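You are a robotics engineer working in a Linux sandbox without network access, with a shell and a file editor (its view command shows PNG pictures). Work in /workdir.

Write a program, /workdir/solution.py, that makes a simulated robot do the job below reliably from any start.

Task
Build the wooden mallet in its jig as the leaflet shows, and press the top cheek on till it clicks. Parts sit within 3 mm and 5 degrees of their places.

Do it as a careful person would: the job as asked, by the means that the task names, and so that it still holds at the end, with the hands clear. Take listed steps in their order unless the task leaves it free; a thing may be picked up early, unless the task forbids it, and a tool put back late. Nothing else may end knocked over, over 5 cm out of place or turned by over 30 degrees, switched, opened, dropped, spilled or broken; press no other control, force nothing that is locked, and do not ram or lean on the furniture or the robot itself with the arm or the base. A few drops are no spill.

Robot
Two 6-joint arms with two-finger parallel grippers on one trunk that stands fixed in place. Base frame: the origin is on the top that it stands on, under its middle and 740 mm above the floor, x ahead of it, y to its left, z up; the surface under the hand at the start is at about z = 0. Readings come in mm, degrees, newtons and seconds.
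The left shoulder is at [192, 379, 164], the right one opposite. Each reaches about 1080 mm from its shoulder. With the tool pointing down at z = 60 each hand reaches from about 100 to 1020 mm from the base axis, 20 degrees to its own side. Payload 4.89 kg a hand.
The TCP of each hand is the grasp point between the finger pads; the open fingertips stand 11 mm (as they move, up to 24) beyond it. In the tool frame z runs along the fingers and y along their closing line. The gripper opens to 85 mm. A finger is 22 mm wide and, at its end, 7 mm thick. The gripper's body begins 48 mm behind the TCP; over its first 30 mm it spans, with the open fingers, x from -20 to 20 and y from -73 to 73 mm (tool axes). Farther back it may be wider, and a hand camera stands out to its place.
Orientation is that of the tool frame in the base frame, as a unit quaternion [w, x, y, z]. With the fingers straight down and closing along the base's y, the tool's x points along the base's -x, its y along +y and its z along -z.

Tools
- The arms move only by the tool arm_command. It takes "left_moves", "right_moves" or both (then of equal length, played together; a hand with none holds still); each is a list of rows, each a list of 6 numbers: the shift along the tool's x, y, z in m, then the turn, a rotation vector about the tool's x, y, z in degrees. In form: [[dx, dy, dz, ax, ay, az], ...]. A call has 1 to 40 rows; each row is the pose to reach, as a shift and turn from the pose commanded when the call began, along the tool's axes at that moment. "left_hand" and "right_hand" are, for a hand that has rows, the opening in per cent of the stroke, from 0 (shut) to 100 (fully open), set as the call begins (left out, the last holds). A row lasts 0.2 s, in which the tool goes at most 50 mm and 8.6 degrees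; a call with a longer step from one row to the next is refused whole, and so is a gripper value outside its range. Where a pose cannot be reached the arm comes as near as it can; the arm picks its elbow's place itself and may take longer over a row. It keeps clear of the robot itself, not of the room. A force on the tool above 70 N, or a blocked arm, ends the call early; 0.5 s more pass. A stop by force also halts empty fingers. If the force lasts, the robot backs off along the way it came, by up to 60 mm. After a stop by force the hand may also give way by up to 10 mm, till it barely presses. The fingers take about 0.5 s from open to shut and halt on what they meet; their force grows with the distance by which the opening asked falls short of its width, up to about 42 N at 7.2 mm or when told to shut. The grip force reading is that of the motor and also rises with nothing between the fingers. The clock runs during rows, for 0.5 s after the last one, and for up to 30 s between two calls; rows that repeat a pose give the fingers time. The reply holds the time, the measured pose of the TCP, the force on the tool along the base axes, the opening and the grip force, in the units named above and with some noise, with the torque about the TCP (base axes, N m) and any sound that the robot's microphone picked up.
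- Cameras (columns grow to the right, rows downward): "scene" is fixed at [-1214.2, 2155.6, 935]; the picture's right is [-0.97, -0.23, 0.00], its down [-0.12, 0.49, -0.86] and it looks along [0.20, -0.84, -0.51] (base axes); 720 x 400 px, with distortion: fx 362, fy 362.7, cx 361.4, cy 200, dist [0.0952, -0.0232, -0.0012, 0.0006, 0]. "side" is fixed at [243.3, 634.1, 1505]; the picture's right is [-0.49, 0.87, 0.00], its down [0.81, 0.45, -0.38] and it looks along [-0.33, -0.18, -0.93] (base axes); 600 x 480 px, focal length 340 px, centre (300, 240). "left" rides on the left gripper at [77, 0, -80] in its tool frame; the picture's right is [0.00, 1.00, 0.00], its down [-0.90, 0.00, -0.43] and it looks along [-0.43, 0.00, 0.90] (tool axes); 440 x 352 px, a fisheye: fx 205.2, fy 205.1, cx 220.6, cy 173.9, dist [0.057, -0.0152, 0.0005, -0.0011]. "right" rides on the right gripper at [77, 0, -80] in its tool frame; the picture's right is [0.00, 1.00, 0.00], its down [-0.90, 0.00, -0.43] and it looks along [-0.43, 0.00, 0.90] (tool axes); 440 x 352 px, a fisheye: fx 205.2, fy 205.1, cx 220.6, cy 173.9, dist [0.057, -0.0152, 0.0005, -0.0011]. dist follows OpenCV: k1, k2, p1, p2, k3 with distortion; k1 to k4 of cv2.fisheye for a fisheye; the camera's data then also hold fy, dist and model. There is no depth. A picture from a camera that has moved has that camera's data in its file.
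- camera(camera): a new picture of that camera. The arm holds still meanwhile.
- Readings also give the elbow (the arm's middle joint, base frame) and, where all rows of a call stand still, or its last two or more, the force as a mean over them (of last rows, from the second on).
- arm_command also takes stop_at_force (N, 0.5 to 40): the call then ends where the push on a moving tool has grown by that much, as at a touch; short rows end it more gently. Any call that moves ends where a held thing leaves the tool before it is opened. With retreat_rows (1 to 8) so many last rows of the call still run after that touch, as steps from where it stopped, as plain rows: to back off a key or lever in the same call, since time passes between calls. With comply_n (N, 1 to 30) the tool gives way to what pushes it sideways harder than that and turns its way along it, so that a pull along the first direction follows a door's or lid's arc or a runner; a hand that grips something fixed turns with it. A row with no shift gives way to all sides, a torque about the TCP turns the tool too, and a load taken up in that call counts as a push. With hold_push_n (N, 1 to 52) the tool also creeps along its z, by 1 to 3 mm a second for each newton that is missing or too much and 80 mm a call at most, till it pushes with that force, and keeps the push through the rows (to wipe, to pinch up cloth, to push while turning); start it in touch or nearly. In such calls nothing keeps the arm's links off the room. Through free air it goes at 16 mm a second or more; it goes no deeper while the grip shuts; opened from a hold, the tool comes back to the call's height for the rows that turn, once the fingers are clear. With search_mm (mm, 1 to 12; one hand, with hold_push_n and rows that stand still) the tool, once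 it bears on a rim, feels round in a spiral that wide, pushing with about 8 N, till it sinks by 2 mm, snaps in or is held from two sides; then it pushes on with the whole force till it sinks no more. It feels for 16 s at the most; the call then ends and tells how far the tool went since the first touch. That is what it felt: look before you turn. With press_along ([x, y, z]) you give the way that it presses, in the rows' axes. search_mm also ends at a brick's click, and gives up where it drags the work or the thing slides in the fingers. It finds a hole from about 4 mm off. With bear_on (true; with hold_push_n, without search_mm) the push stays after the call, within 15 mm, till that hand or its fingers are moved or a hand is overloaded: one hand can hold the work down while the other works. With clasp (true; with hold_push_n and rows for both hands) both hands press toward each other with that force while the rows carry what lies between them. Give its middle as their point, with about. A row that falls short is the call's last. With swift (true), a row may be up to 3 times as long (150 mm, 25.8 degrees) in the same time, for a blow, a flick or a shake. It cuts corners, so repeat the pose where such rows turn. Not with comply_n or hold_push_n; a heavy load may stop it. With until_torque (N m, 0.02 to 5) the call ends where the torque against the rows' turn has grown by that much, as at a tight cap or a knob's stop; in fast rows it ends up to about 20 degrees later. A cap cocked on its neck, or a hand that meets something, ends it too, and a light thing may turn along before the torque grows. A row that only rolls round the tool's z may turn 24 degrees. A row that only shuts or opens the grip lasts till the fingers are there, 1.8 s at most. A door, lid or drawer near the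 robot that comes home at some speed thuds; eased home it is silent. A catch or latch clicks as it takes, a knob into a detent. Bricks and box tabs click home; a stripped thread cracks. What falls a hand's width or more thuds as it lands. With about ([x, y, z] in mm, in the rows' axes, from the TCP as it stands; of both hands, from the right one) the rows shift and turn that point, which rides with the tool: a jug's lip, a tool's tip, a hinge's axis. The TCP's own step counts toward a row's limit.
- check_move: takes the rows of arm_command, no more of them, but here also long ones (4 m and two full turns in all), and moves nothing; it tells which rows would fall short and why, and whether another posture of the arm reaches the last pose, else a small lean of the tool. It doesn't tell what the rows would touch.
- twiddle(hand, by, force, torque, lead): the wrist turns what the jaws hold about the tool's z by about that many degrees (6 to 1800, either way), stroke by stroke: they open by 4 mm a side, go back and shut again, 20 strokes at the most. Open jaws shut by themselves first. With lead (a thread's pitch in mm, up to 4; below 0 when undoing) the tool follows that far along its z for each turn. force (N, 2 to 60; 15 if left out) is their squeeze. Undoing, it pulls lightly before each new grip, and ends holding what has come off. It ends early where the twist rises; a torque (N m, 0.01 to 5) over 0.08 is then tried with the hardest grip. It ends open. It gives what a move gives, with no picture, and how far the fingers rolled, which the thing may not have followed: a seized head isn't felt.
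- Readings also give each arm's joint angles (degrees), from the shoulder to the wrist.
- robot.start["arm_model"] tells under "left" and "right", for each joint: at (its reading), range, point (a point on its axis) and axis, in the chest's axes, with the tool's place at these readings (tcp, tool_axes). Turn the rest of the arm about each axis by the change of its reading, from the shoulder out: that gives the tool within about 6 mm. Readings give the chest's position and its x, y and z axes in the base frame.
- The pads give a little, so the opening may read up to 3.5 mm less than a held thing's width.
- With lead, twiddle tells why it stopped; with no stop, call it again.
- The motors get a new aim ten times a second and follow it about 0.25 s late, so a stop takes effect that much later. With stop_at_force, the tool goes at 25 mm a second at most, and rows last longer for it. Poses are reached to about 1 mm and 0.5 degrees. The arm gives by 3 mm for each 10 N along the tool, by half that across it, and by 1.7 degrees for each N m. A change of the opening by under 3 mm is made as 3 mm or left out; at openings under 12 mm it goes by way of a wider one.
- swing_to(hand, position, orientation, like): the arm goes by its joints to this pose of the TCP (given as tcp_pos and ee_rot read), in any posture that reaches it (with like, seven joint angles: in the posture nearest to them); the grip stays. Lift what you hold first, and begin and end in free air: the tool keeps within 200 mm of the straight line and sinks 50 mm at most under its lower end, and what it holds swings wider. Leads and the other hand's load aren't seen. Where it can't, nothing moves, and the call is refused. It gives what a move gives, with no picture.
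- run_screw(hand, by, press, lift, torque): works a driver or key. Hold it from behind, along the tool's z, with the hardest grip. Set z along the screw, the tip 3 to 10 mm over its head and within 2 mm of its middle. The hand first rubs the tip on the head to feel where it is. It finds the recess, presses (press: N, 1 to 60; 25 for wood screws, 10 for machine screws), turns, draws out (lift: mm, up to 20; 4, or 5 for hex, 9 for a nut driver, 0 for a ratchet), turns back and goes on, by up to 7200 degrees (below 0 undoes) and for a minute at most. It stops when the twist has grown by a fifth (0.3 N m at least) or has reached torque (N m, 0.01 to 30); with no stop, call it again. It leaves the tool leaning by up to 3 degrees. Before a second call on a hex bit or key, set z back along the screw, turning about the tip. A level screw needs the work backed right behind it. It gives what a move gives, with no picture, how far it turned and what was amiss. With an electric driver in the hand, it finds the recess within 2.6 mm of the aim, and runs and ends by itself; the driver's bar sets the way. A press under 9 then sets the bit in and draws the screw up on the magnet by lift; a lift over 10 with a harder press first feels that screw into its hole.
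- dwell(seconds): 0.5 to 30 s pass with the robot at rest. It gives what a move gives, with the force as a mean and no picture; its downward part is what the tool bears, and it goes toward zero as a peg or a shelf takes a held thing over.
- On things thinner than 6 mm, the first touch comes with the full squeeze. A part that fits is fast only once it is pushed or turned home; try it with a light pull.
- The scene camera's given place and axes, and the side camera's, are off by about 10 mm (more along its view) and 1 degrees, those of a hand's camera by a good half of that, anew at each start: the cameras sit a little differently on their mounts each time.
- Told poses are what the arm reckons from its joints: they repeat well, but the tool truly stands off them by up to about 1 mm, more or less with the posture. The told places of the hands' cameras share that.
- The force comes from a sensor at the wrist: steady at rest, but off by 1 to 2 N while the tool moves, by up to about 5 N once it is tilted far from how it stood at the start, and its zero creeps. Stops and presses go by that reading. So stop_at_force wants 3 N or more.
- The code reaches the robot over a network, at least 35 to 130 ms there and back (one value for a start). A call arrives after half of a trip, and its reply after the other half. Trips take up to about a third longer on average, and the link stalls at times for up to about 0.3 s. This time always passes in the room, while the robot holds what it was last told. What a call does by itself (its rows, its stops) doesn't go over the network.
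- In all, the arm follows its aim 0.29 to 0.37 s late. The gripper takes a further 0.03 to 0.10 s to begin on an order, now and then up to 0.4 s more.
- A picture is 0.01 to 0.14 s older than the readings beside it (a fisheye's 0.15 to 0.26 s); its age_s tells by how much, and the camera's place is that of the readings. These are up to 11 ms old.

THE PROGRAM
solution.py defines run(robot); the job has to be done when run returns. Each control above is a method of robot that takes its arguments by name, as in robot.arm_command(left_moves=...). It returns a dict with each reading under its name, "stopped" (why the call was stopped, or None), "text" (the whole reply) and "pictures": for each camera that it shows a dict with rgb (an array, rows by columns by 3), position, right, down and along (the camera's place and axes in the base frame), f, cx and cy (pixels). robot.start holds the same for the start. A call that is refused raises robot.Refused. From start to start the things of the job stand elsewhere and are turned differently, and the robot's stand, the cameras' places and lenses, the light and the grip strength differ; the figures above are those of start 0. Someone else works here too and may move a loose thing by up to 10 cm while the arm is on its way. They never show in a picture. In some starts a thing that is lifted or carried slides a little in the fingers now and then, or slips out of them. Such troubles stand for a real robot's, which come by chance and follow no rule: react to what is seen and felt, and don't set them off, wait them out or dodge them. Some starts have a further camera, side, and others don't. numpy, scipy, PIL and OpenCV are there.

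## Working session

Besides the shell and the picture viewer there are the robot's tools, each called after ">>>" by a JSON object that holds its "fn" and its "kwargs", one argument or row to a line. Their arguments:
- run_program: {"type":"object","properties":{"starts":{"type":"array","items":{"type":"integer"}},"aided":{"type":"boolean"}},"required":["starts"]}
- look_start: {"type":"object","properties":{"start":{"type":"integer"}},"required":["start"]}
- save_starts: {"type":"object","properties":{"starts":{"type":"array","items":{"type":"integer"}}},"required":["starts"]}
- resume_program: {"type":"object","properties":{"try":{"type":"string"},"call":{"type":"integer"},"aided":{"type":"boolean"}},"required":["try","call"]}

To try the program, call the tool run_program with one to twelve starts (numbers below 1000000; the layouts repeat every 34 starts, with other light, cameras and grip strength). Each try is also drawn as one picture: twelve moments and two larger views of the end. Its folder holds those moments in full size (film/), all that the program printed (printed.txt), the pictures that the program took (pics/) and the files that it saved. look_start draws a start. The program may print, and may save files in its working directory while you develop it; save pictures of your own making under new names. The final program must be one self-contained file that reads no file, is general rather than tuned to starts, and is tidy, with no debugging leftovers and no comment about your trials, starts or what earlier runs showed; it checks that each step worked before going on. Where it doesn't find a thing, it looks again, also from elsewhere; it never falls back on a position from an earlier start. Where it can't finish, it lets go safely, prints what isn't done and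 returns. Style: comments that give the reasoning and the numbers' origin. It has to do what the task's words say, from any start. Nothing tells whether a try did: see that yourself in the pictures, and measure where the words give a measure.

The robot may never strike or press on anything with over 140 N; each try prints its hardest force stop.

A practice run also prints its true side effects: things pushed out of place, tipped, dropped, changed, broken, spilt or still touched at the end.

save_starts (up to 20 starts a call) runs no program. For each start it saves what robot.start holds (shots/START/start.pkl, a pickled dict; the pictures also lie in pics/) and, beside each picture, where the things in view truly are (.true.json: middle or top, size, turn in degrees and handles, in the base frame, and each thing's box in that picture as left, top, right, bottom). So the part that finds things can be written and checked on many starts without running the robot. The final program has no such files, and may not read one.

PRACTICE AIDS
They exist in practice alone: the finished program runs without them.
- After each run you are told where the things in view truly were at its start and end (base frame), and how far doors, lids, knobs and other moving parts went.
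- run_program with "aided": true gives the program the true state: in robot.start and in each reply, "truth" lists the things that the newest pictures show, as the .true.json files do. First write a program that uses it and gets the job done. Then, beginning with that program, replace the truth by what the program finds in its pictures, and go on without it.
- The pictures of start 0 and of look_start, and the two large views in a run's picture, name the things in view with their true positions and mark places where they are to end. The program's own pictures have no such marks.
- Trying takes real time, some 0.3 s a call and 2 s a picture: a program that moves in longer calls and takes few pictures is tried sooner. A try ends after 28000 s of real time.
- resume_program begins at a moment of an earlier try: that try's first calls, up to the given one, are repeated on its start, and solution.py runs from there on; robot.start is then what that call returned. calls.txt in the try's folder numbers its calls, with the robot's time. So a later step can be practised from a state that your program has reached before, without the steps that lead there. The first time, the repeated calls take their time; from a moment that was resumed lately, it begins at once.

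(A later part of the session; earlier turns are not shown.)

```bash
cd /workdir; cat src/e_bench.py src/f_grips.py src/g_arm.py
```

```text
# ---------------------------------------------------------------------------
# The bench as a height map

TALLEST = 280.0  # the leaflets, at 265 mm, are the tallest things on the bench
WALL = 720.0  # the window wall stands at x = 740
CELL = 2.0
CORNER = np.array([-200.0, -700.0])
CELLS = np.stack(np.meshgrid(np.arange(500), np.arange(900), indexing="ij"), -1) * CELL + CORNER


def cell_of(points):
    index = np.rint((points[..., :2] - CORNER) / CELL).astype(int)
    return np.clip(index[..., 0], 0, CELLS.shape[0] - 1), np.clip(index[..., 1], 0, CELLS.shape[1] - 1)


def widen(heights, mm):
    size = 2 * int(mm / CELL) + 1
    return cv2.dilate(heights, cv2.getStructuringElement(cv2.MORPH_ELLIPSE, (size, size)))


def relief(bodies):
    """The height map of the bodies alone."""
    heights = np.zeros(CELLS.shape[:2], np.float32)
    for body in bodies:
        for slab in body.shape.solids:
            corners = np.vstack([apply(body.pose, np.c_[slab.corners, [z] * len(slab.corners)])
                                 for z in (slab.low, slab.high)])
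            outline = cv2.convexHull(np.rint(16 * (corners[:, 1::-1] - CORNER[::-1]) / CELL).astype(np.int32))
            patch = cv2.fillConvexPoly(np.zeros_like(heights), outline, float(corners[:, 2].max()), shift=4)
            heights = np.maximum(heights, patch)
    return heights


def overlap(body, others):
    """Whether the body's outline covers more of the others' than a poor fit could."""
    return ((relief([body]) > 0) & (relief(others) > 0)).sum() * CELL ** 2 > 300


def clutter_from(pictures, bodies):
    """The most that anything but the bodies can stand up.

    A sight line that reaches the mat has passed through free air, so each cell
    is lower than the lowest such line over it.
    """
    coarse = CELLS[1::3, 1::3]
    heights = np.full(coarse.shape[:2], TALLEST, np.float32)
    for picture in pictures:
        mat = picture.mat()
        for z in np.arange(0, min(TALLEST, picture.pose[2, 3] - 20), 6.0):
            rows, columns = np.nonzero(heights > z)
            pixels = picture.project(np.c_[coarse[rows, columns], np.full(len(rows), z)])
            free = picture.inside(pixels)
            free[free] = mat[tuple(np.rint(pixels[free, ::-1]).astype(int).T)] > 0
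            heights[rows[free], columns[free]] = z
    heights = cv2.morphologyEx(heights, cv2.MORPH_OPEN, np.ones((3, 3), np.uint8))  # stains on the mat
    heights = np.kron(heights, np.ones((3, 3), np.float32))[:CELLS.shape[0], :CELLS.shape[1]]
    known = relief(bodies)
    heights[widen(known, 6) > 0] = 0
    heights[(widen(known, 24) > 0) & (heights < 50)] = 0  # the bodies' shadows and the gaps between them
    for base in ARM_BASE.values():  # the arms' own feet, which Posture looks after
        heights[np.linalg.norm(CELLS - base[:2], axis=-1) < 150] = 0
    return heights


def box_points(low, high, spacing):
    """Points on the faces of a box."""
    axes = [np.linspace(a, b, 2 + int(abs(b - a) / spacing)) for a, b in zip(low, high)]
    points = np.stack(np.meshgrid(*axes), -1).reshape(-1, 3)
    return points[((points == low) | (points == high)).any(1)]


class Outline:
    """Points in the tool frame round the hand, 1 mm off the pads and some 4 mm off the rest, and round its load."""

    def __init__(self, opening, grip_width, shape=None, in_hand=None):
        tip, half = fingertip(grip_width), opening / 2
        finger = np.vstack([box_points((-12, half, tip - 18), (12, half + 8, tip), 6),
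                            box_points((-14, half, tip - 42), (14, half + 15, tip - 18), 10),
                            box_points((-18, half, -65), (18, half + 35, tip - 42), 12)])
        self.load = np.zeros((0, 3))
        if shape:
            rim = np.vstack([shape.rim[::3], shape.corners]) * [1, 1, 0]
            tips = np.reshape([(x, y, PEG_TOP) for x, y in shape.pegs], (-1, 3))
            self.load = apply(in_hand, np.vstack([rim + UP, rim + THICK * UP, tips]))
        self.points = np.vstack([finger, finger * [1, -1, 1], self.load,
                                 box_points((-24, -74, -100), (24, 74, -62), 16),
                                 box_points((-24, -30, -62), (24, 30, -44), 12),
                                 box_points((-44, -48, -160), (44, 48, -76), 22),
                                 box_points((44, -26, -125), (102, 26, -66), 18)])  # the camera


WIDE_OPEN = Outline(85, 85)


class Room:
    """Tells which tool poses are clear of the bench's things and of the robot, as these stand just now."""

    AROUND = np.vstack([[[np.cos(a), np.sin(a), 0] for a in np.arange(8) * np.pi / 4], -UP])

    def __init__(self, side, clutter, bodies, other_arm):
        self.side, self.others = side, [MAST, *other_arm]
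        self.tight = np.maximum(clutter, relief(bodies))
        self.tight[CELLS[..., 0] > WALL] = 2000
        # Travel gets 12 mm all round, as the arm cuts corners by up to 10 mm.
        self.roomy = widen(self.tight, 12) + 12

    def allows(self, poses, outline, travel=False, margin=MARGIN):
        posture = Posture(self.side, poses)
        clear = posture.clearance(self.others, outline.load) > margin
        placed = posture.place(outline.points)[clear]
        clear[clear] = (placed[..., 2] > (self.roomy if travel else self.tight)[cell_of(placed)]).all(1)
        for start, end, radius in posture.forearm + posture.wrist:
            skin = np.linspace(start, end, 5)[:, :, None] + (radius + 8) * self.AROUND
            clear &= (skin[..., 2] > self.roomy[cell_of(skin)]).all((0, 2))
        return clear

    def route(self, start, goal, outline):
        """Waypoints from one pose to another: up out of the clutter, across, and down.  None if there are none."""
        ends = []
        for pose in (start, goal):
            # With the yaw counted from the arm's bearing, no leg runs into the end of the last joint's range.
            bearing = Posture(self.side, pose).bearing[0]
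            column = raised(np.r_[pose[:3], bearing + wrap(pose[3] - bearing), pose[4]], np.arange(0, 400, 8))
            roomy = self.allows(column, outline, True, 0)
            column = column[:roomy.argmax() + 1]
            gaps = Posture(self.side, column).clearance(self.others, outline.load)
            # The arm may begin a little inside its margin.
            if not roomy.any() or gaps.min() < min(MARGIN - 2, gaps[0] - 4 if pose is start else MARGIN):
                return None
            ends.append((column, gaps[-1]))
        (up, first_gap), (down, last_gap) = ends
        # Rising meets nothing on the bench, but coming down may.
        if not self.allows(down, outline, margin=0).all():
            return None
        across = self.crossing(up[-1], down[-1], outline, (first_gap, last_gap))
        return [*across, down[0]] if across else None

    def crossing(self, first, last, outline, end_gaps):
        """The shortest chain of straight legs over a random scatter of clear poses; low ones are preferred."""
        def straight(one, other):
            # Corners are cut here too, so the margin grows by 12 mm away from the ends.
            poses = between(one, other)
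            margins = [gap - 2 + np.linalg.norm(poses - end, axis=1) / 10 for end, gap in zip((first, last), end_gaps)]
            return self.allows(poses, outline, True, np.minimum(np.minimum(*margins), MARGIN + 12)).all()

        if straight(first, last):
            return [first, last]
        scatter = self.scatter(first, last)
        stones = np.vstack([first, last, scatter[self.allows(scatter, outline, True, MARGIN + 14)]])
        spaced = stones * [1, 1, 1, 3, 3]  # a degree takes about as long as 3 mm
        cost = np.linalg.norm(spaced[:, None] - spaced, axis=-1)
        near = cost <= np.sort(cost, 1)[:, [min(14, len(stones) - 1)]]
        cost *= (near | near.T) * (1 + (stones[:, 2:3] + stones[:, 2]) / 400)
        tested = set()
        while len(tested) < 400:
            onward = dijkstra(cost, indices=1, return_predecessors=True)[1]
            if onward[0] < 0:
                break
            chain = [0]
            while chain[-1] != 1:
                chain.append(onward[chain[-1]])
            legs = set(zip(chain, chain[1:]))
            for one, other in legs - tested:
                if not straight(stones[one], stones[other]):
                    cost[one, other] = cost[other, one] = 0
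            tested |= legs
            if all(cost[leg] for leg in legs):
                way, ahead = [first], stones[chain[1:]]
                while len(ahead):  # leave out the stones that can be skipped
                    reach = next(k for k in range(len(ahead))[::-1] if k == 0 or straight(way[-1], ahead[k]))
                    way, ahead = [*way, ahead[reach]], ahead[reach + 1:]
                return way
        return None

    def scatter(self, first, last, count=500):
        """Random poses about the curve that leads from one pose to the other round the arm's base."""
        random, base = np.random.default_rng(0), ARM_BASE[self.side][:2]
        ends = np.array([first, last])
        out = ends[:, :2] - base
        ends[:, :2] = np.c_[np.linalg.norm(out, axis=1), np.arctan2(out[:, 1], out[:, 0])]
        poses = ends[0] + np.clip(random.uniform(-0.3, 1.3, (count, 1)), 0, 1) * (ends[1] - ends[0])
        noise = random.normal(size=(count, 5)) * random.uniform(0.1, 1, (count, 1)) * [160, 0.25, 200, 40, 12]
        noise[:, 2] = abs(noise[:, 2])
        poses += noise
        poses[:, :2] = base + poses[:, :1] * np.c_[np.cos(poses[:, 1]), np.sin(poses[:, 1])]
        return poses


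def raised(pose, mm):
    return pose + np.multiply.outer(mm, [0, 0, 1, 0, 0])


def between(start, end, mm=12.0, degrees=4.0):
    """Evenly spaced poses after the start, up to the end."""
    count = max(1.0, np.linalg.norm(end[:3] - start[:3]) / mm, np.linalg.norm(end[3:] - start[3:]) / degrees)
    return np.linspace(start, end, 1 + int(np.ceil(count)))[1:]


# ---------------------------------------------------------------------------
# Grips and places

# The leaflet's steps 2 to 6, with each part's place in the jig's frame.  Its view from above
# shows the handle's dovetail standing 8 mm proud of the head.
STEPS = {
    "pegged cheek": frame(0, 0, BOARD_TOP),
    "far block": frame(45, 0, BOARD_TOP + THICK),
    "near block": frame(-45, 0, BOARD_TOP + THICK),
    "handle": frame(0, 29 + 8 - 150, BOARD_TOP + THICK),
    "top cheek": frame(0, 0, BOARD_TOP + 2 * THICK),
}
RISE = 60.0  # the hand comes down from this far over a grip, where the fingertips clear the pegs
LIFT = 25.0  # a part is lifted this far, over the flat ones, and is lowered gently from as far over what it will meet


class Grip:
    """A way to take a part by two opposite sides.

    `tool` is the tool's frame in the part's, and `pinch` the part's point between the pads.  `spare` is how much
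    wider than the part the fingers open on their way down.  Only a firm grip is good for building a part in.
    `stance` is how the part is set down on the mat, in the frame that it has when it lies flat there.
    """

    def __init__(self, tool, pinch, width, spare, cost, firm=False, stance=np.eye(4)):
        self.tool, self.pinch, self.stance = tool, np.asarray(pinch, float), stance
        self.width, self.opening, self.cost, self.firm = width, width + spare, cost - spare / 2 - firm, firm

    def at(self, part_pose):
        """The tool's pose.  A part that lies aslant may be rolled against the pads, which then meet its edges."""
        pose = tool_pose(part_pose @ self.tool)
        pose[:3] += apply(part_pose, self.pinch) - apply(tool_frames(pose) @ np.linalg.inv(self.tool), self.pinch)
        return pose

    def roll(self, part_pose):
        return abs(np.degrees(np.arcsin((part_pose @ self.tool)[2, 1])))

    def tipping(self, spot):
        """For a part that is stood down by its faces: the poses in which the wide open hand tips it on to the spot.

        One fingertip follows the arc of the point that it pushes, so it neither rubs nor shoves the part along.
        The parts fall by themselves from 18 degrees on (the handle from 29).
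        """
        standing = spot @ self.stance
        pose, face = self.at(standing), standing[:3, 2]
        tool = tool_frames(pose)[:3, :3]
        finger = tool @ [0, 42.5 * np.sign(face @ tool[:, 1]), fingertip(85)]
        pinch = apply(standing, self.pinch)
        pivot, height = (pinch - THICK / 2 * face) * [1, 1, 0], pinch[2] - 4
        turns = np.radians(np.arange(-5, 55, 5))[:, None]
        arc = (pivot + (THICK * np.cos(turns) - height * np.sin(turns)) * face
               + (THICK * np.sin(turns) + height * np.cos(turns)) * UP)
        return np.c_[arc - finger, np.tile(pose[3:], (len(arc), 1))]


def flat_grips(name):
    """The grips of a part that lies the right way up.  Central and deep ones cost least.

    The shallow ones keep the fingertips over the jig's board, for a part that lies close beside it.
    """
    turns, shifts = {"pegged cheek": ((0, 180), (0, -12, 12, -24, 24)),
                     "top cheek": ((0, 180), (0, -15, 15, -30, 30)),
                     "handle": ((90, 270), (0, -20, 20, -40, 40, -60))}.get(name, ((0, 90, 180, 270), (0, -8, 8)))
    middle = {"far block": -4.6, "near block": 4.6}.get(name, 0.0)  # the centre of mass
    # With these tilts the camera looks down on the held part's end, and so sees if it slides.
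    liked = 25 if name == "handle" else 15
    grips = []
    for turn, tilt, shift, above, spare in itertools.product(turns, (0, 8, 15, 20, 25, 30, 36, -8, -15), shifts,
                                                             (3, 7, BOARD_TOP + 2), (14, 8)):
        width, firm = 58.0, above < THICK / 2
        if name == "handle":
            width = 2 * np.interp(shift, [-80, 45], [16.2, 12.8])
        elif turn % 180:  # across a block's wedge, at the wider edge of the pads
            width, firm = 50.2, False
        slope = np.radians(tilt)
        tip = above + 11 * abs(np.sin(slope))  # a corner of the 22 mm pad is its lowest point
        height = tip + fingertip(width) * np.cos(slope)
        back = (height - (tip + THICK) / 2) * np.tan(slope)
        spot = (middle, shift) if turn % 180 else (middle + shift, 0)
        tool = frame(*spot, 0, turn) @ tool_frames([back, 0, height, 0, tilt])
        cost = abs(shift) / 8 + abs(tilt - liked) / 10 + above / 2
        grips.append(Grip(tool, (*spot, THICK / 2), width, spare, cost, firm))
    return grips


def righting_grips(body):
    """Grips with which a fallen part is stood on an edge, to be tipped on to its underside from there.

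    One that is on edge already is taken by its faces.  One that is upside down is taken by its sides with the
    wrist leaning back by some 25 degrees, and is then swung through a right angle.
    """
    shape, grips = body.shape, []
    feet = np.array([(1.0, 0, 0), (-1, 0, 0), (0, 1, 0), (0, -1, 0)])
    if body.upended:
        feet = feet[[(feet @ body.pose[2, :3]).argmin()]]
    elif "block" not in body.name:
        feet = feet[:2]
    for foot in feet:
        edge = frame(*(shape.corners @ foot).max() * foot)
        stance = edge @ nudge([0, 0, 0, *90 * np.cross(UP, foot)]) @ np.linalg.inv(edge)
        centre, facing = apply(stance, shape.middle), np.degrees(np.arctan2(foot[1], foot[0]))
        if body.upended:
            width, depth = THICK, 9
            ways = [(centre + (centre[2] - 9) * UP + shift * np.cross(UP, foot), facing + turn, tilt, abs(shift) + abs(tilt))
                    for shift in (0, -15, 15) for turn in (90, 270) for tilt in (0, 15, -15, 30, -30, 45)]
        else:
            width, depth = (58.0 if foot[0] else 50.2), 1.5
            ways = [(centre + shift * UP, facing + 180, tilt, shift + abs(tilt - 65))
                    for shift in (0, 8, 16) for tilt in (55, 60, 65, 72, 80)]
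        for (pinch, yaw, tilt, cost), spare in itertools.product(ways, (24, 14, 8)):
            tool = tool_frames([*pinch, yaw, tilt]) @ frame(z=depth - fingertip(width))
            back = np.linalg.inv(stance)
            grips.append(Grip(back @ tool, apply(back, pinch), width, spare, cost / 8, stance=stance))
    if not body.upended:  # where there is no room for that, it is first moved as it lies
        flip = nudge([0, 0, THICK, 180, 0, 0])
        stance = frame(z=PEG_TOP - THICK if shape.pegs else 0) @ flip
        grips += [Grip(flip @ grip.tool, apply(flip, grip.pinch), grip.width, grip.opening - grip.width,
                       grip.cost + 30, stance=stance) for grip in flat_grips(body.name)]
    return grips


def usable(room, grips, part_pose, setting_down=False, margin=MARGIN + 1):
    """Those of the grips with which the hand can come down on a part at this pose."""
    clear = np.zeros(len(grips), bool)
    for size in {(grip.opening, grip.width) for grip in grips}:
        chosen = [k for k, grip in enumerate(grips) if (grip.opening, grip.width) == size]
        poses = np.array([grips[k].at(part_pose @ grips[k].stance if setting_down else part_pose) for k in chosen])
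        low = room.allows(poses, Outline(*size), margin=margin)
        low[low] = room.allows(raised(poses[low], RISE), WIDE_OPEN, margin=margin)
        clear[chosen] = low
    return [grip for grip, fine in zip(grips, clear) if fine]


def passable(room, body, grip, target, hover):
    """Whether there are ways to get to the part, and to carry it in this grip to so far over the target pose."""
    outline = Outline(grip.width, grip.width, body.shape, np.linalg.inv(grip.tool))
    start, goal = raised(grip.at(body.pose), LIFT), raised(grip.at(target), hover)
    return (Posture(room.side, [start, goal]).clearance(room.others, outline.load).min() > MARGIN
            and room.route(start, goal, outline) is not None
            and room.route(raised(goal, RISE), raised(start, RISE - LIFT), WIDE_OPEN) is not None)


def goals(name, head):
    """A part's place, given the frame of the mallet's head; a cheek fits either way round."""
    return [head @ STEPS[name] @ frame(yaw=turn) for turn in ((0, 180) if "cheek" in name else (0,))]


# ---------------------------------------------------------------------------
# Moving

class Arm:
    """One arm, its latest readings, and its camera."""

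    def __init__(self, robot, side):
        self.robot, self.side, self.camera = robot, side, Camera()
        self.sounds = []
        self.read(robot.start)
        self.aim = self.tool  # the commanded pose, from which rows count

    def read(self, reply):
        w, x, y, z = reply[f"{self.side}_ee_rot"]
        self.tool = frame(*reply[f"{self.side}_tcp_pos"])
        self.tool[:3, :3] = Rotation.from_quat([x, y, z, w]).as_matrix()
        self.width = reply[f"{self.side}_width"]
        self.force = np.array(reply[f"{self.side}_contact_force"])
        self.stopped = reply.get("stopped")
        self.sounds += [line for line in reply.get("text", "").splitlines() if line.startswith("heard:")]
        note(self, reply)  # DEV

    @property
    def pose(self):
        return tool_pose(self.tool)

    @property
    def links(self):
        return [(start[0], end[0], radius) for start, end, radius in Posture(self.side, self.pose).links]

    def play(self, tools, **options):
        """Runs through the tool frames, one a row.  Returns False if it was stopped on the way."""
        for first in range(0, len(tools), 24):  # so that a call stays under half a turn
            chunk = tools[first:first + 24]
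            rows = np.array([difference(self.aim, tool) for tool in chunk]) / [1000, 1000, 1000, 1, 1, 1]
            self.read(self.robot.arm_command(**{f"{self.side}_moves": rows.round(6).tolist()}, **options))
            # Each move lands some 0.3 mm off its aim by chance, so the reading only corrects a share of it.
            miss = difference(chunk[-1], self.tool)
            trusted = not self.stopped and abs(miss).max() < 1.5
            self.aim = chunk[-1] @ nudge(0.3 * miss) if trusted else self.tool
            if self.stopped:
                return False
        return True

    def follow(self, waypoints, mm=36.0, **options):
        """Goes along the waypoints in rows of at most so many mm and 7 degrees, then rests for two rows."""
        poses = [self.pose]
        poses[0][3] = waypoints[0][3] - wrap(waypoints[0][3] - poses[0][3])
        for waypoint in waypoints:
            if abs(waypoint - poses[-1]).max() > 1e-6:
                poses += [*between(poses[-1], waypoint, mm, 7.0)]
        return self.play(tool_frames(poses[1:] + 2 * poses[-1:]), **options)

    def shift(self, place, mm=12.0, **options):
        """Takes the TCP straight to a place, without any turn."""
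        count = 1 + int(np.linalg.norm(place - self.aim[:3, 3]) / mm)
        tools = np.repeat(self.aim[None], count + 2, 0)
        tools[:, :3, 3] = np.vstack([np.linspace(self.aim[:3, 3], place, count + 1)[1:], place, place])
        return self.play(tools, **options)

    def rise(self, mm):
        return self.shift(self.tool[:3, 3] + mm * UP)

    def push_down(self, force, rows, **options):
        self.play(rows * [self.aim], hold_push_n=force, press_along=(-UP @ self.aim[:3, :3]).tolist(), **options)
        self.aim = self.tool

    def set_fingers(self, opening):
        self.play(2 * [self.aim], **{f"{self.side}_hand": float(np.clip(opening / 0.85, 0, 100))})

    def picture(self, other_links):
        reply = self.robot.camera(camera=self.side)
        self.truth = reply.get("truth")  # DEV
        return Picture(reply["pictures"][self.side], self.camera, self.tool, self.width, self.links[:3] + other_links)
```

```bash
cd /workdir; cat src/h_find.py src/z_dev.py src/zz_drop.py
```

```text
# ---------------------------------------------------------------------------
# Getting about and finding things

# Out of the other arm's way, and above everything on the bench.
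PARKED = {"left": np.array([-250.0, 740, 400, 150, 0]), "right": np.array([430.0, -330, 380, 0, 0])}
# Views of the bench from above its tallest things; the two by the wall look down along the leaflets' faces.
SWEEP = np.array([[400, 800, 330, 30, 25], [486, 550, 330, 0, 25], [610, 580, 330, -120, 0],
                  [486, 300, 330, 0, 25], [610, 200, 330, 140, 0], [450, 30, 330, -20, 25]], float)
SECOND_SWEEP = np.array([[380, -60, 330, -70, 25], [270, 130, 330, -60, 25], [400, 420, 330, 60, 25],
                         [250, 720, 330, 60, 25], [430, 950, 330, 70, 25]], float)
BENCH = ((-20, 620), (-320, 1000))
# A part's likeness is 0.7 to 0.98 where it is, and under 0.5 where it is not.
SURE, CERTAIN = 0.6, 0.72


class Workshop:
    """The arms, and what is known of the things round them."""

    def __init__(self, robot):
        self.left, self.right = Arm(robot, "left"), Arm(robot, "right")
        self.arm = self.left  # the one at work; the other is parked
        self.bodies = {}
        self.built = []  # the names of the parts that are in place
        self.clutter = np.full(CELLS.shape[:2], TALLEST, np.float32)
        self.grip = None
        self.held = None  # the body in the hand
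        self.in_hand = None  # its frame in the tool's

    def partner(self, arm):
        return self.right if arm is self.left else self.left

    def others(self, *names):
        return [body for name, body in self.bodies.items() if name not in names]

    def room(self, arm=None, without=None):
        """The room that an arm has once the other one is parked."""
        arm = arm or self.arm
        side = self.partner(arm).side
        standing = self.others(without, self.held and self.held.name)
        return Room(arm.side, self.clutter, standing, Posture(side, PARKED[side]).links)

    def outline(self):
        return Outline(self.arm.width, self.arm.width, self.held and self.held.shape, self.in_hand)

    def travel(self, goal):
        """Goes to the pose by a clear way.  Returns False if there is none."""
        way = self.room().route(self.arm.pose, goal, self.outline())
        if way is None:
            log("   no way", self.arm.pose, goal)  # DEV
            return False
        if self.held: log("   way", *[w.round() for w in way])  # DEV
        if not self.arm.follow(way) or np.linalg.norm(self.arm.pose[:3] - goal[:3]) > 6:
            raise Setback(f"the arm did not get to its goal ({self.arm.stopped})")
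        return True

    def go(self, goal):
        if not self.travel(goal):
            raise Setback("there is no clear way")

    def use(self, arm):
        if arm is not self.arm:
            self.go(PARKED[self.arm.side])
            self.arm = arm
        if not arm.camera.calibrated:
            self.calibrate([])

    def snap(self):
        picture = self.arm.picture(self.partner(self.arm).links)
        if self.held:
            self.held.pose = self.arm.tool @ self.in_hand
        dump(self, picture)  # DEV
        return picture

    def views(self, point, distance, turns=(0,), tilt=25.0):
        """Pictures of a point from as near the wished poses as the room allows.

        The turns count from the direction in which the arm reaches out.
        """
        pictures = []
        bearing = np.degrees(np.arctan2(*(point - ARM_BASE[self.arm.side])[1::-1]))
        wishes = itertools.product((1, 1.2, 1.5, 1.9), (0, 20, -20, 45, -45, 75, -75, 110, -110), (tilt, 40, 10, 0))
        wishes = np.array(sorted(wishes, key=lambda wish: 100 * wish[0] + abs(wish[1]) / 2 + abs(wish[2] - tilt)))
        # The point goes 8 degrees off the camera's axis, into the free field ahead of the fingers.
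        aims = [77, 0, -80] + distance * wishes[:, :1] * [-0.30, 0, 0.954]
        for turn in turns:
            poses = np.c_[np.zeros((len(wishes), 3)), bearing + turn + wishes[:, 1], wishes[:, 2]]
            poses[:, :3] = point - (tool_frames(poses)[:, :3, :3] @ aims[..., None])[..., 0]
            if any(self.travel(pose) for pose in poses[self.room().allows(poses, self.outline(), True, MARGIN + 2)][:6]):
                pictures.append(self.snap())
        return pictures

    def sweep(self, poses):
        return [self.snap() for pose in poses if self.travel(pose)]

    def survey(self):
        """Finds the jig, the parts, and what else stands in the way."""
        for arm in (self.left, self.right):
            arm.follow([raised(arm.pose, max(0, 340 - arm.pose[2]))])
        self.right.follow([PARKED["right"]])
        self.bodies, pictures = {}, []
        for poses in (SWEEP, SECOND_SWEEP):
            pictures += self.sweep(poses)
            if "jig" in self.bodies or self.recognise_jig(pictures):
                self.recognise(pictures)
            if len(self.bodies) == len(SHAPES):
                break
        if "jig" not in self.bodies:
            raise Setback("the jig is not to be seen")
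        self.clutter = clutter_from(pictures, self.others())
        np.save("clutter.npy", self.clutter.astype(np.float16))  # DEV
        self.calibrate(pictures)

    def recognise_jig(self, pictures):
        """The jig is big enough to be found while the camera's mount is still unknown; it then gives the mount."""
        camera, trials = self.arm.camera, []
        for jig in TopView(pictures, BOARD_TOP, BENCH, 5).candidates("jig", 3, turn_step=3):
            camera.mount = np.eye(4)
            fit([jig], pictures, (9, 7, 5, 3, 2, 1.5), camera=camera)
            trials.append((support(jig, pictures), jig, camera.mount))
        score, jig, mount = max(trials, key=lambda trial: trial[0], default=(0, None, None))
        log("jig", [round(t[0], 2) for t in trials])  # DEV
        camera.mount = mount if score > SURE else np.eye(4)
        if score > SURE:
            self.bodies["jig"] = jig
        return score > SURE

    def calibrate(self, pictures):
        """Fits the camera's mount to views of the jig from several sides and heights."""
        jig, camera, play = self.bodies["jig"], self.arm.camera, LYING
        saddle, head = apply(jig.pose, [[0, -200, BOARD_TOP], [0, 0, BOARD_TOP]])
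        if self.arm is self.right:  # the left camera has settled the jig's place
            jig, play = Body("jig", jig.pose), LYING / 200
        if not pictures:
            pictures = self.views(saddle, 340, (-50, 0, 50))
            fit([jig], pictures, (12, 9, 7, 5, 3, 2), play, self.others("jig"), camera)
        pictures += self.views(saddle, 180, (-40, 30))
        if self.arm is self.left:
            pictures += self.views(head, 180, (-70, 0, 70))
        fit([jig], pictures, (4, 3, 2, 1.5, 1.5), play, self.others("jig"), camera)
        score = support(jig, pictures, self.others("jig"))
        log("calibrated", score, jig.place, heading(jig.pose), difference(np.eye(4), camera.mount))  # DEV
        if score < SURE:
            camera.mount = np.eye(4)
            raise Setback(f"the {self.arm.side} camera's views of the jig do not agree")
        camera.calibrated = True

    def recognise(self, pictures):
        """Enters the loose parts that the pictures show flat on the mat, and returns their names."""
        names = [name for name in STEPS if name not in self.built]
        known, found = self.others(*names), []
        for trial in sorted(flat_trials(names, pictures, BENCH, known), reverse=True):
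            body = trial.body
            if trial.score > SURE and body.name not in found and not overlap(body, known):
                log("  ", body.name, trial.score, body.place, heading(body.pose))  # DEV
                self.bodies[body.name] = body
                known.append(body)
                found.append(body.name)
        return found

    def close_views(self, point, distance, turns):
        pictures = self.views(point, distance, turns)
        if np.linalg.norm(point - self.bodies["jig"].place) < 350:
            for picture in pictures:
                anchor(picture, self.bodies["jig"], self.others("jig"))
        return pictures

    def find_again(self, name):
        """Finds a part anew: where it should be, else round about there, else anywhere on the bench."""
        self.arm.set_fingers(85)
        last = self.bodies.pop(name, None)
        if last and self.find_near(last):
            return
        self.use(self.left)
        pictures = []
        for poses in (SWEEP, SECOND_SWEEP):
            pictures += self.sweep(poses)
            if name in self.recognise(pictures):
                return
        if not self.find_near(Body(name, goals(name, self.bodies["jig"].pose)[0])):
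            raise Failure(f"the {name} is not to be seen")

    def find_near(self, last):
        """Looks for a part within 20 cm of where it was last, however it lies.  Returns whether it is there."""
        name, others = last.name, self.others()
        area, floor = np.add.outer(last.centre[:2], [-230, 230]), relief(others)
        pictures = self.close_views(last.centre, 260 if name == "handle" else 190, (-40, 40))

        def likeliest(guesses, play):
            # A free fit can always gain a little by a false tilt, so it has to beat a level one clearly.
            # And the handle looks the same either way up, so being upside down counts against a guess too.
            return max((fitted(twin, pictures, play, others,
                               handicap=0.07 * (play is TUMBLED) + 0.03 * (lean(twin.pose) > 130))
                        for guess in guesses for twin in guess.twins()), default=Trial(0, last))

        best = max(likeliest([last], LYING), likeliest([last], TUMBLED))
        log("  again", best.score, len(pictures))  # DEV
        if best.score < CERTAIN:
            pictures += self.close_views(last.centre * [1, 1, 0], 300, (-60, 0, 60))
            flat = [trial for trial in flat_trials([name], pictures, area, others) if not overlap(trial.body, others)]
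            best = max(likeliest([best.body], LYING), likeliest([best.body], TUMBLED),
                       likeliest([trial.body for trial in sorted(flat)[-2:]], LYING))
        if pictures and best.score < CERTAIN:
            guesses = TopView(pictures, 30, area, 2).tumbled(name, lambda points: floor[cell_of(points)])
            best = max(best, likeliest(guesses, TUMBLED))
        for z in (0, STEPS[name][2, 3]):  # nothing comes to rest just off the mat, or just off its seat
            level = frame(*best.body.centre[:2], z, heading(best.body.pose)) @ frame(*-last.shape.middle[:2])
            off = abs(difference(level, best.body.pose)).max()
            if 0.1 < off < 12:
                trial = likeliest([Body(name, level)], LYING)
                best = trial if off < 3 else max(best, trial)
        log("  found", best.score, best.body.place, heading(best.body.pose), lean(best.body.pose), true_body(self, best.body))  # DEV
        if best.score > SURE - 0.05:
            self.bodies[name] = best.body
        return name in self.bodies


import pickle as _pk
np.set_printoptions(precision=2, suppress=True, linewidth=200)
_shots = [0]
_calls = [0]
_log = open('log.txt', 'w')
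def log(*a):
    _log.write(' '.join(str(round(float(x), 2) if isinstance(x, (float, np.floating)) else x) for x in a) + '\n'); _log.flush()
_print = print
def print(*a):
    _print(*a); log('!!', *a)
_skip = ('done', 'ok')
_seen = set()
def _fresh(line):
    if 'hardest' not in line: return True
    new = line not in _seen; _seen.add(line); return new
def note(arm, reply):
    _calls[0] += 1
    text = reply.get('text', '')
    for line in text.splitlines():
        if not line.startswith(('left_', 'right_', 'chest', 't:', 'truth', 'left joints', 'right joints')) and 'changed by as much' not in line and not line.startswith(_skip) and _fresh(line) and reply is not arm.robot.start:
            log('    >', reply.get('t'), line[:260])
def dump(b, p):
    arm = b.arm
    d = dict(side=arm.side, rgb=p.rgb.astype(np.uint8), focal=p.focal, centre=p.centre, dist=p.distortion, told=p.told, tool=p.tool, width=arm.width, links=p.links,
             mount=arm.camera.mount.copy(), bodies={k: v.pose.copy() for k, v in b.bodies.items()}, held=b.held and b.held.name, truth=arm.truth, built=list(b.built))
    _pk.dump(d, open(f'shot{_shots[0]:03d}.pkl', 'wb'))
    _log.write(f'[{_shots[0]}]'); _shots[0] += 1
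def true_body(b, body):
    T = getattr(b.arm, 'truth', None)
    if not T: return ''
    T = T['things'] if isinstance(T, dict) else T
    c = apply(body.pose, {'pegged cheek': (0, 0, 24.5), 'far block': (-5.9, 0, 9.5), 'near block': (5.9, 0, 9.5)}.get(body.name, (0, 0, 9.5)))
    t = min(T, key=lambda t: np.linalg.norm(np.array(t['centre']) - c))
    return f"true {((np.array(t['centre']) - c) @ body.pose[:3, :3]).round(1)} tilt {t.get('tilt')}"


def _drop(self, name):
    """Lets the part fall in a random way."""
    rng = self.rng
    if name not in self.bodies: return
    body = self.bodies[name]
    self.find_again(name); body = self.bodies[name]
    picks = [g for g in self.picks(self.left, body) if abs(tool_pose(g.tool)[4]) < 30]
    if not picks or not self.take(body, picks[0]): return
    arm = self.arm; room = self.room()
    for _ in range(300):
        jig = self.bodies["jig"].place
        xy = jig[:2] + rng.normal(size=2) * [45, 70] + [0, -40] if rng.random() < ON_JIG else body.place[:2] + rng.normal(size=2) * 40
        pose = np.r_[xy, 130 + room.tight[cell_of(xy)] * 0.6, arm.pose[3] + rng.uniform(-60, 60), rng.uniform(0, 40)]
        roll = rng.uniform(35, 75) * rng.choice([-1, 1])
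        tools = [tool_frames(pose) @ nudge([0, 0, 0, roll * k / 12, 0, 0]) for k in range(13)]
        if not room.allows(pose, self.outline(), True, 90)[0]: continue
        pts = np.vstack([apply(t, np.vstack([self.outline().points, box_points((-50, -50, -340), (50, 50, -160), 30)])) for t in tools[::3]])
        if (pts[:, 2] < room.roomy[cell_of(pts)]).any() or np.linalg.norm(pts[:, :2] - [60, 420], axis=1).min() < 180: continue
        if self.travel(pose): break
    else:
        return self.put_aside()
    arm.play(tools[1:] + tools[-1:])
    arm.set_fingers(85); body.pose = frame(*xy, 20, heading(body.pose)); self.held = None
    arm.play(tools[::-1])
    log("DROPPED", name, pose, roll)
ON_JIG = 0.35
_build_in = Builder.build_in
def build_in(self, name):
    if not hasattr(self, "rng"): self.rng = np.random.default_rng(int(self.left.robot.start["pictures"]["left"]["rgb"].sum()) + SEED)
    self.mishaps = []
    for _ in range(1):
        try: _drop(self, name)
        except Setback as s:
            log("harness", s)
            if not self.still_held(): self.let_go()
    if not self.held: self.find_again(name)
    _build_in(self, name)
Builder.build_in = build_in
SEED = 0
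```

```bash
cd /workdir; cat src/i_build.py
```

```text
# ---------------------------------------------------------------------------
# The job

# How far above its place a part first meets what it goes into: stops, pegs, or the gap between the blocks.
ENTRY = {"pegged cheek": 8.0, "far block": 30.0, "near block": 30.0, "handle": THICK, "top cheek": 11.0}
# The 3 mm and 5 degrees that the task allows, less the error of measuring.
TOLERANCE = np.array([2.3, 2.3, 2.5, 3, 3, 3])
# How much further off a part may be and still be in: the handle can be slid along its slot, and the top
# cheek sticks on its pegs till it is pressed.
SLACK = {"handle": np.array([0, 30, 0, 0, 0, 0]), "top cheek": np.array([0, 0, 5, 2, 2, 0])}


class Builder(Workshop):
    """Carries out the leaflet's steps."""

    def __init__(self, robot):
        super().__init__(robot)
        self.mishaps = []  # the grips with which the present step has gone wrong
        self.regrips = 0

    def build(self):
        self.insist(self.survey)
        for name in STEPS:
            self.build_in(name)
            if "handle" in self.built:
                self.insist(self.align_handle)
        self.insist(self.press)
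        self.insist(self.inspect)

    def insist(self, step):
        for _ in range(2):
            try:
                return step()
            except Setback as setback:
                print(f"{step.__name__}: {setback}")
                self.let_go()
        return step()

    def build_in(self, name):
        """Goes on till the part is seen in its place."""
        self.mishaps, self.regrips, unsure = [], 0, name not in self.bodies
        for _ in range(18):
            try:
                if self.held:
                    self.put_aside()
                self.grip = None
                if unsure:
                    self.find_again(name)
                if (abs(self.misfit(name)) < TOLERANCE + SLACK.get(name, 0)).all():
                    self.built.append(name)
                    return
                unsure = self.advance(self.bodies[name])
            except Setback as setback:
                print(f"{name}: {setback}")
                unsure = True
                if self.grip and (self.still_held() or not self.held):  # a slip is not the grip's fault
                    self.mishaps.append(self.grip)
                if not self.still_held():
                    self.let_go()
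        raise Failure(f"the {name} would not go in")

    def misfit(self, name):
        """The nudge from a part's place to where it is."""
        body, head = self.bodies[name], self.bodies["jig"].pose.copy()
        if self.built:  # the head has 1.2 mm of play in the jig; halfway is near enough to both
            head[:2, 3] = (head[:2, 3] + self.bodies["pegged cheek"].place[:2]) / 2
        miss = min((difference(goal, body.pose) for goal in goals(name, head)), key=np.linalg.norm)
        log("  misfit", name, miss)  # DEV
        return miss

    def cost(self, grip):
        """Grips like one that has gone wrong cost more."""
        return grip.cost + sum(60 / (20 + np.linalg.norm(difference(grip.tool, other.tool))) for other in self.mishaps)

    def picks(self, arm, body):
        """The best grips with which a hand can take the part as it lies."""
        grips = flat_grips(body.name) if lean(body.pose) <= 50 else righting_grips(body)
        grips = usable(self.room(arm), grips, body.pose)
        return sorted(grips, key=lambda grip: self.cost(grip) + grip.roll(body.pose) / 4)[:10]

    def finals(self, name):
        """The grips with which the left hand can bring a part into its place, each with the index of its goal."""
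        room, grips = self.room(self.left, without=name), [grip for grip in flat_grips(name) if grip.firm]
        return sorted(((grip, turn) for turn, goal in enumerate(goals(name, self.bodies["jig"].pose))
                       for grip in usable(room, grips, goal)), key=lambda final: self.cost(final[0]))

    def advance(self, body):
        """Builds the part in, or else moves it to where it can be better gripped.  Returns whether it was moved."""
        # Every third mishap calls for a change of place, if there is one to be had.
        direct = self.direct_grip(body)
        for arm in () if direct and len(self.mishaps) < 3 else (self.left, self.right):
            grip, spot = self.find_spot(arm, body, self.picks(arm, body))
            if grip:
                log(body.name, "relay", arm.side, tool_pose(grip.tool), grip.at(body.pose), grip.opening, spot[:3, 3], heading(spot))  # DEV
                self.use(arm)
                if not self.take(body, grip):
                    return False
                self.put_down(spot)
                self.mishaps = []
                return True
        if not direct:
            raise Failure(f"neither hand can get at the {body.name}")
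        self.grip, turn = direct
        log(body.name, "direct", tool_pose(self.grip.tool), self.grip.opening)  # DEV
        self.use(self.left)
        head = self.sight(body.name, self.grip.at(goals(body.name, self.bodies["jig"].pose)[turn]))
        if not self.take(body, self.grip):
            return False
        self.check_lift()
        self.seat(goals(body.name, head)[turn])
        return True

    def direct_grip(self, body):
        """The best of the final grips that can take the part as it lies, if it lies flat on the mat."""
        if lean(body.pose) > 1 or body.place[2] > 1:
            return None
        finals, room = self.finals(body.name), self.room(self.left, without=body.name)
        picks = usable(self.room(self.left), [grip for grip, _ in finals], body.pose)
        places = goals(body.name, self.bodies["jig"].pose)
        return next(((grip, turn) for grip, turn in [final for final in finals if final[0] in picks][:12]
                     if passable(room, body, grip, places[turn], ENTRY[body.name] + LIFT)), None)

    def find_spot(self, arm, body, picks):
        """One of the grips and a free spot on the mat for it, from which the left hand can go on."""
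        room, left_room = self.room(arm, body.name), self.room(self.left, body.name)
        free, finals = widen(room.tight, 22) == 0, [grip for grip, _ in self.finals(body.name)[:16]]

        def suits(pose):
            if not free[cell_of(apply(pose, body.shape.rim))].all():
                return False
            # Two grips must do for the next step, so that it still works if the part lands a little off.
            grips = finals if lean(pose) < 1 else [grip for grip in righting_grips(Body(body.name, pose)) if grip.cost < 10]
            return len(usable(left_room, grips, pose, margin=MARGIN + 10)) >= min(2, len(grips))

        spots = np.array(list(itertools.product(range(120, 560, 25), range(-200, 900, 25), range(-180, 180, 20))))
        effort = (np.linalg.norm(spots[:, :2] - body.centre[:2], axis=1)
                  + np.linalg.norm(spots[:, :2] - self.bodies["jig"].place[:2], axis=1) / 2
                  + abs(wrap(spots[:, 2] - heading(body.pose))) / 2)
        blocked = 0
        for x, y, yaw in spots[effort.argsort()] if picks else ():
            spot = frame(x, y, 0, yaw)
            for grip in usable(room, picks, spot, setting_down=True)[:3] if suits(spot) else ():
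                if suits(spot @ grip.stance) and (grip.width != THICK or room.allows(grip.tipping(spot), WIDE_OPEN).all()):
                    if passable(room, body, grip, spot @ grip.stance, LIFT):
                        return grip, spot
                    blocked += 1
            if blocked > 40:
                break
        return None, None

    def sight(self, name, pose):
        """The head's frame, measured in the very posture that will bring the part, so that the arm's errors cancel."""
        names = (["jig"] if name == "pegged cheek" else ["pegged cheek"] if "block" in name
                 else ["far block", "near block"])
        self.arm.set_fingers(85)
        jig = self.bodies["jig"]
        if name == "handle":  # from its own grip the blocks are too far off
            pictures = self.views(apply(jig.pose, [0, 0, BOARD_TOP + 2 * THICK]), 170)
        else:
            self.go(raised(pose, RISE + 10))
            pictures = [self.snap()]
        marks = [Body(mark, self.bodies[mark].pose) for mark in names]
        fit(marks, pictures, (3, 2, 1.5), LYING / 10, self.others(*names))
        for mark in marks:  # DEV
            log("  mark", mark.name, support(mark, pictures, self.others(mark.name)), mark.place, heading(mark.pose))  # DEV
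        if len(marks) == 1:
            centre, yaw = marks[0].place, heading(marks[0].pose)
        else:
            line = marks[0].place - marks[1].place
            centre, yaw = (marks[0].place + marks[1].place) / 2, np.degrees(np.arctan2(line[1], line[0]))
        return frame(*centre[:2], 0, heading(jig.pose) + wrap(yaw - heading(jig.pose), 180))

    def grasp(self, body, grip):
        """Shuts the fingers on the part.  Returns False if a last look at it calls for another plan."""
        arm, others, self.grip = self.arm, self.others(body.name), grip
        arm.set_fingers(85)
        self.go(raised(grip.at(body.pose), RISE))
        pictures, planned = [self.snap()], body.pose
        # A wide search can catch the wrong edges, so it has to beat the close one.
        play = LYING if lean(planned) < 1 else np.full(6, 1.5)
        seen = max(fitted(body, pictures, play, others), fitted(body, pictures, play, others, (8, 5, 3, 2, 1.5), 0.03))
        log("  over", seen.score, difference(planned, seen.body.pose))  # DEV
        if seen.score < SURE - 0.05:
            raise Setback("it is not where it was")
        body.pose = seen.body.pose
        if abs(difference(planned, body.pose)).max() > 3:
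            return False
        pose = grip.at(body.pose)
        arm.set_fingers(grip.opening)
        arm.follow([raised(pose, 35)])
        if not arm.shift(pose[:3], stop_at_force=8) and arm.pose[2] > pose[2] + 2:
            raise Setback("the fingers met something on their way down")
        arm.set_fingers(0)
        log("  gripped", arm.width - grip.width, arm.force, arm.pose - pose)  # DEV
        if not grip.width - 4.5 < arm.width < grip.width + 6:
            raise Setback(f"the fingers shut to {arm.width:.0f} mm")
        # Shutting has drawn the part square to the pads.
        body.pose = tool_frames(pose) @ np.linalg.inv(grip.tool)
        self.held, self.in_hand = body, np.linalg.inv(arm.tool) @ body.pose
        return True

    def take(self, body, grip):
        """Picks the part up.  Returns False if a last look at it calls for another plan."""
        if not self.grasp(body, grip):
            return False
        arm, others, picture = self.arm, self.others(body.name), self.snap()
        across = np.abs(np.rint(grip.tool[:3, 1]))
        fit([body], [picture], (4, 3, 2, 1.5), np.r_[0.03 + 2 * across, 0.01 + 2 * np.abs(np.rint(body.pose[2, :3]))], others)
        self.in_hand = np.linalg.inv(arm.tool) @ body.pose
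        log("  fresh", support(body, [picture], others), true_body(self, body))  # DEV
        if not arm.rise(LIFT) or not self.still_held():
            raise Setback("it did not come up")
        return True

    def check_lift(self):
        """Puts a part back that has slid in the fingers, as little of it is left between the pads then."""
        in_hand = self.in_hand
        # If it slides every time, it only sags under its own weight, and that is allowed for.
        if (not self.measure_hold() or self.in_hand is not in_hand) and self.regrips < 2:
            self.arm.shift(self.arm.pose[:3] - (LIFT + 2) * UP, 5, stop_at_force=5)
            self.let_go()
            self.grip, self.regrips = None, self.regrips + 1
            raise Setback("it has slid in the fingers, and is put back")

    def align_handle(self):
        """Slides the handle along its slot, without lifting it, till it is seen within 1.2 mm of its place."""
        for _ in range(4):
            self.find_again("handle")
            handle, miss = self.bodies["handle"], self.misfit("handle")
            if abs(miss[1]) < 1.2 or (abs(miss) > TOLERANCE + SLACK["handle"]).any():
                return
            grips = self.picks(self.left, handle)
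            if grips and self.grasp(handle, grips[0]):
                self.arm.shift(self.arm.aim[:3, 3] - miss[1] * handle.pose[:3, 1], 3, stop_at_force=15)
                self.let_go()

    def still_held(self):
        return bool(self.held) and self.arm.width > self.grip.width - 5

    def measure_hold(self):
        """Checks that the part is still in the fingers, and enters it if it has slid.  Returns whether it was seen."""
        if not self.still_held():
            raise Setback("it slipped out of the fingers")
        picture, body = self.snap(), self.held
        seen = slid(body, self.grip.pinch, picture, self.others(body.name))
        change = difference(body.pose, seen.body.pose)
        # Smaller changes are the measurement's own scatter, which is worst along the handle.
        if seen.score > SURE and (abs(change) > [2, 3.5, 3, 2, 2, 2]).any():
            body.pose, self.in_hand = seen.body.pose, np.linalg.inv(self.arm.tool) @ seen.body.pose
        log("  hold", seen.score, change, "SLID" * bool(body.pose is seen.body.pose), true_body(self, body))  # DEV
        return seen.score > SURE + 0.05

    def carrying(self, part_pose):
        """The tool pose that brings the held part to this pose."""
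        return tool_pose(part_pose @ np.linalg.inv(self.in_hand))

    def seat(self, goal):
        """Lowers the held part into its place, and lets go of it there."""
        arm, body = self.arm, self.held
        entry = ENTRY[body.name]
        seated = 5.5 if body.name == "top cheek" else 2.5  # halfway down its pegs, the pressing does the rest
        # The handle is tightest at its waist; the other parts are aimed by their middle.
        key = np.array([0, 84, 0] if body.name == "handle" else [0, 0, 0])

        def shortfall():
            return (arm.tool @ self.in_hand)[2, 3] - goal[2, 3]

        for _ in range(3):
            self.go(raised(self.carrying(goal), entry + LIFT))
            for _ in range(2):
                # If fresh grips do not help either, the light is at fault, and touch has to do.
                if not self.measure_hold() and len(self.mishaps) < 2:
                    raise Setback("it cannot be made out in the fingers")
                arm.follow([raised(self.carrying(goal), entry + 4)], 10, stop_at_force=8)
            miss = apply(goal, key) - apply(arm.tool @ self.in_hand, key)
            home = arm.pose[:3] + miss * [1, 1, 0] - shortfall() * UP
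            arm.shift(home + (entry + 1) * UP, stop_at_force=8)
            arm.shift(home - 5 * UP, 4, stop_at_force=12)
            log("  down", arm.pose[:3] - home, (arm.pose - self.carrying(goal))[3:])  # DEV
            if shortfall() > seated and self.still_held():  # it rests on a rim, so the hand feels round for the way in
                arm.push_down(12, 2, search_mm=3.5)
                log("  searched", arm.pose[:3] - home, arm.force)  # DEV
                arm.shift(np.r_[arm.pose[:2], home[2] - 5], 4, stop_at_force=12)
                log("  down", arm.pose[:3] - home)  # DEV
            if shortfall() > seated or not self.still_held():
                self.measure_hold()  # or it hangs lower in the fingers than was thought
            if shortfall() < seated + 1:
                self.let_go()
                body.pose = goal
                return
            arm.rise(entry + 8 - shortfall())
        raise Setback("it does not go in")

    def let_go(self):
        """Opens just enough to clear the part, and rises."""
        arm = self.arm
        if self.held:
            self.held.pose = arm.tool @ self.in_hand
            self.held = None
            arm.set_fingers(self.grip.opening)
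        elif arm.width < 60:
            arm.set_fingers(arm.width + 10)
        arm.rise(RISE)

    def put_down(self, spot):
        """Sets the held part down on the mat.  One that is held by its faces is then tipped over."""
        arm, body, grip = self.arm, self.held, self.grip
        standing = spot @ grip.stance
        self.go(raised(self.carrying(standing), LIFT))
        self.measure_hold()
        arm.follow([raised(self.carrying(standing), LIFT / 2)], 10, stop_at_force=6)
        arm.shift(self.carrying(standing)[:3] - 8 * UP, 5, stop_at_force=6)
        if grip.width == THICK and self.still_held():
            arm.set_fingers(85)
            self.held, body.pose = None, spot
            arm.follow(grip.tipping(spot), 12, stop_at_force=10)
            arm.rise(RISE)
        else:
            self.let_go()
            body.pose = standing

    def put_aside(self):
        """Sets the held part down on the mat, to take it afresh."""
        grip, spot = self.find_spot(self.arm, self.held, [self.grip])
        if not grip:
            raise Failure(f"there is nowhere to set the {self.held.name} down")
        self.put_down(spot)

    def press(self):
        """Presses the top cheek with the shut fingertips till it clicks: in its middle, then over the pegs."""
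        arm, cheek = self.arm, self.bodies["top cheek"]
        arm.set_fingers(0)
        room, outline = self.room(arm, "top cheek"), self.outline()
        for along in (0, 30, -30, 0):
            # As upright as the arm can come; when tilted, the fingertips press with a corner.
            poses = np.array([(0, 0, 0, yaw, tilt) for tilt in range(0, 32, 4) for yaw in (0, 30, -30, 60, -60)], float)
            poses[:, :3] = apply(cheek.pose, [along, 0, THICK]) - [
                apply(tool_frames(pose), [-11 * (pose[4] > 0), 0, fingertip(0)]) for pose in poses]
            poses = poses[room.allows(poses, outline, margin=MARGIN + 3)
                          & room.allows(raised(poses, RISE), outline, margin=MARGIN + 3)]
            pose = next((pose for pose in poses[:6] if self.travel(raised(pose, 30))), None)
            if pose is None:
                continue
            arm.shift(pose[:3] - 4 * UP, 5, stop_at_force=5)
            log("touch", pose[3:], arm.pose - pose, arm.force)  # DEV
            for force in (30, 50):  # push fits take up to 45 N
                arm.push_down(force, 10)
                log("press", force, arm.pose - pose, arm.force)  # DEV
                if self.clicked():
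                    break
            arm.rise(RISE)
            if self.clicked():
                return
        raise Failure("the top cheek has not clicked")

    def clicked(self):
        return any("snap" in sound or "click" in sound for sound in self.left.sounds)

    def inspect(self):
        """A last look at the two parts that are still in plain view."""
        for name in ("handle", "top cheek"):
            self.find_again(name)
            if not (abs(self.misfit(name)) < TOLERANCE).all():
                raise Failure(f"the {name} is not in its place")

    def withdraw(self):
        """Sets down what the hand may still hold, and takes the hand clear."""
        if self.still_held():
            try:
                self.put_aside()
            except (Failure, Setback):
                self.arm.shift(self.arm.pose[:3] * [1, 1, 0], 5, stop_at_force=6)
        self.let_go()


def run(robot):
    builder = Builder(robot)
    try:
        builder.build()
        print("The mallet is built, and its top cheek has clicked.")
    except (Failure, Setback, robot.Refused) as failure:
        missing = [name for name in STEPS if name not in builder.built]
        print(f"Not done: {failure}.  Parts not built in: {', '.join(missing) or 'none'}.")
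        builder.withdraw()
```

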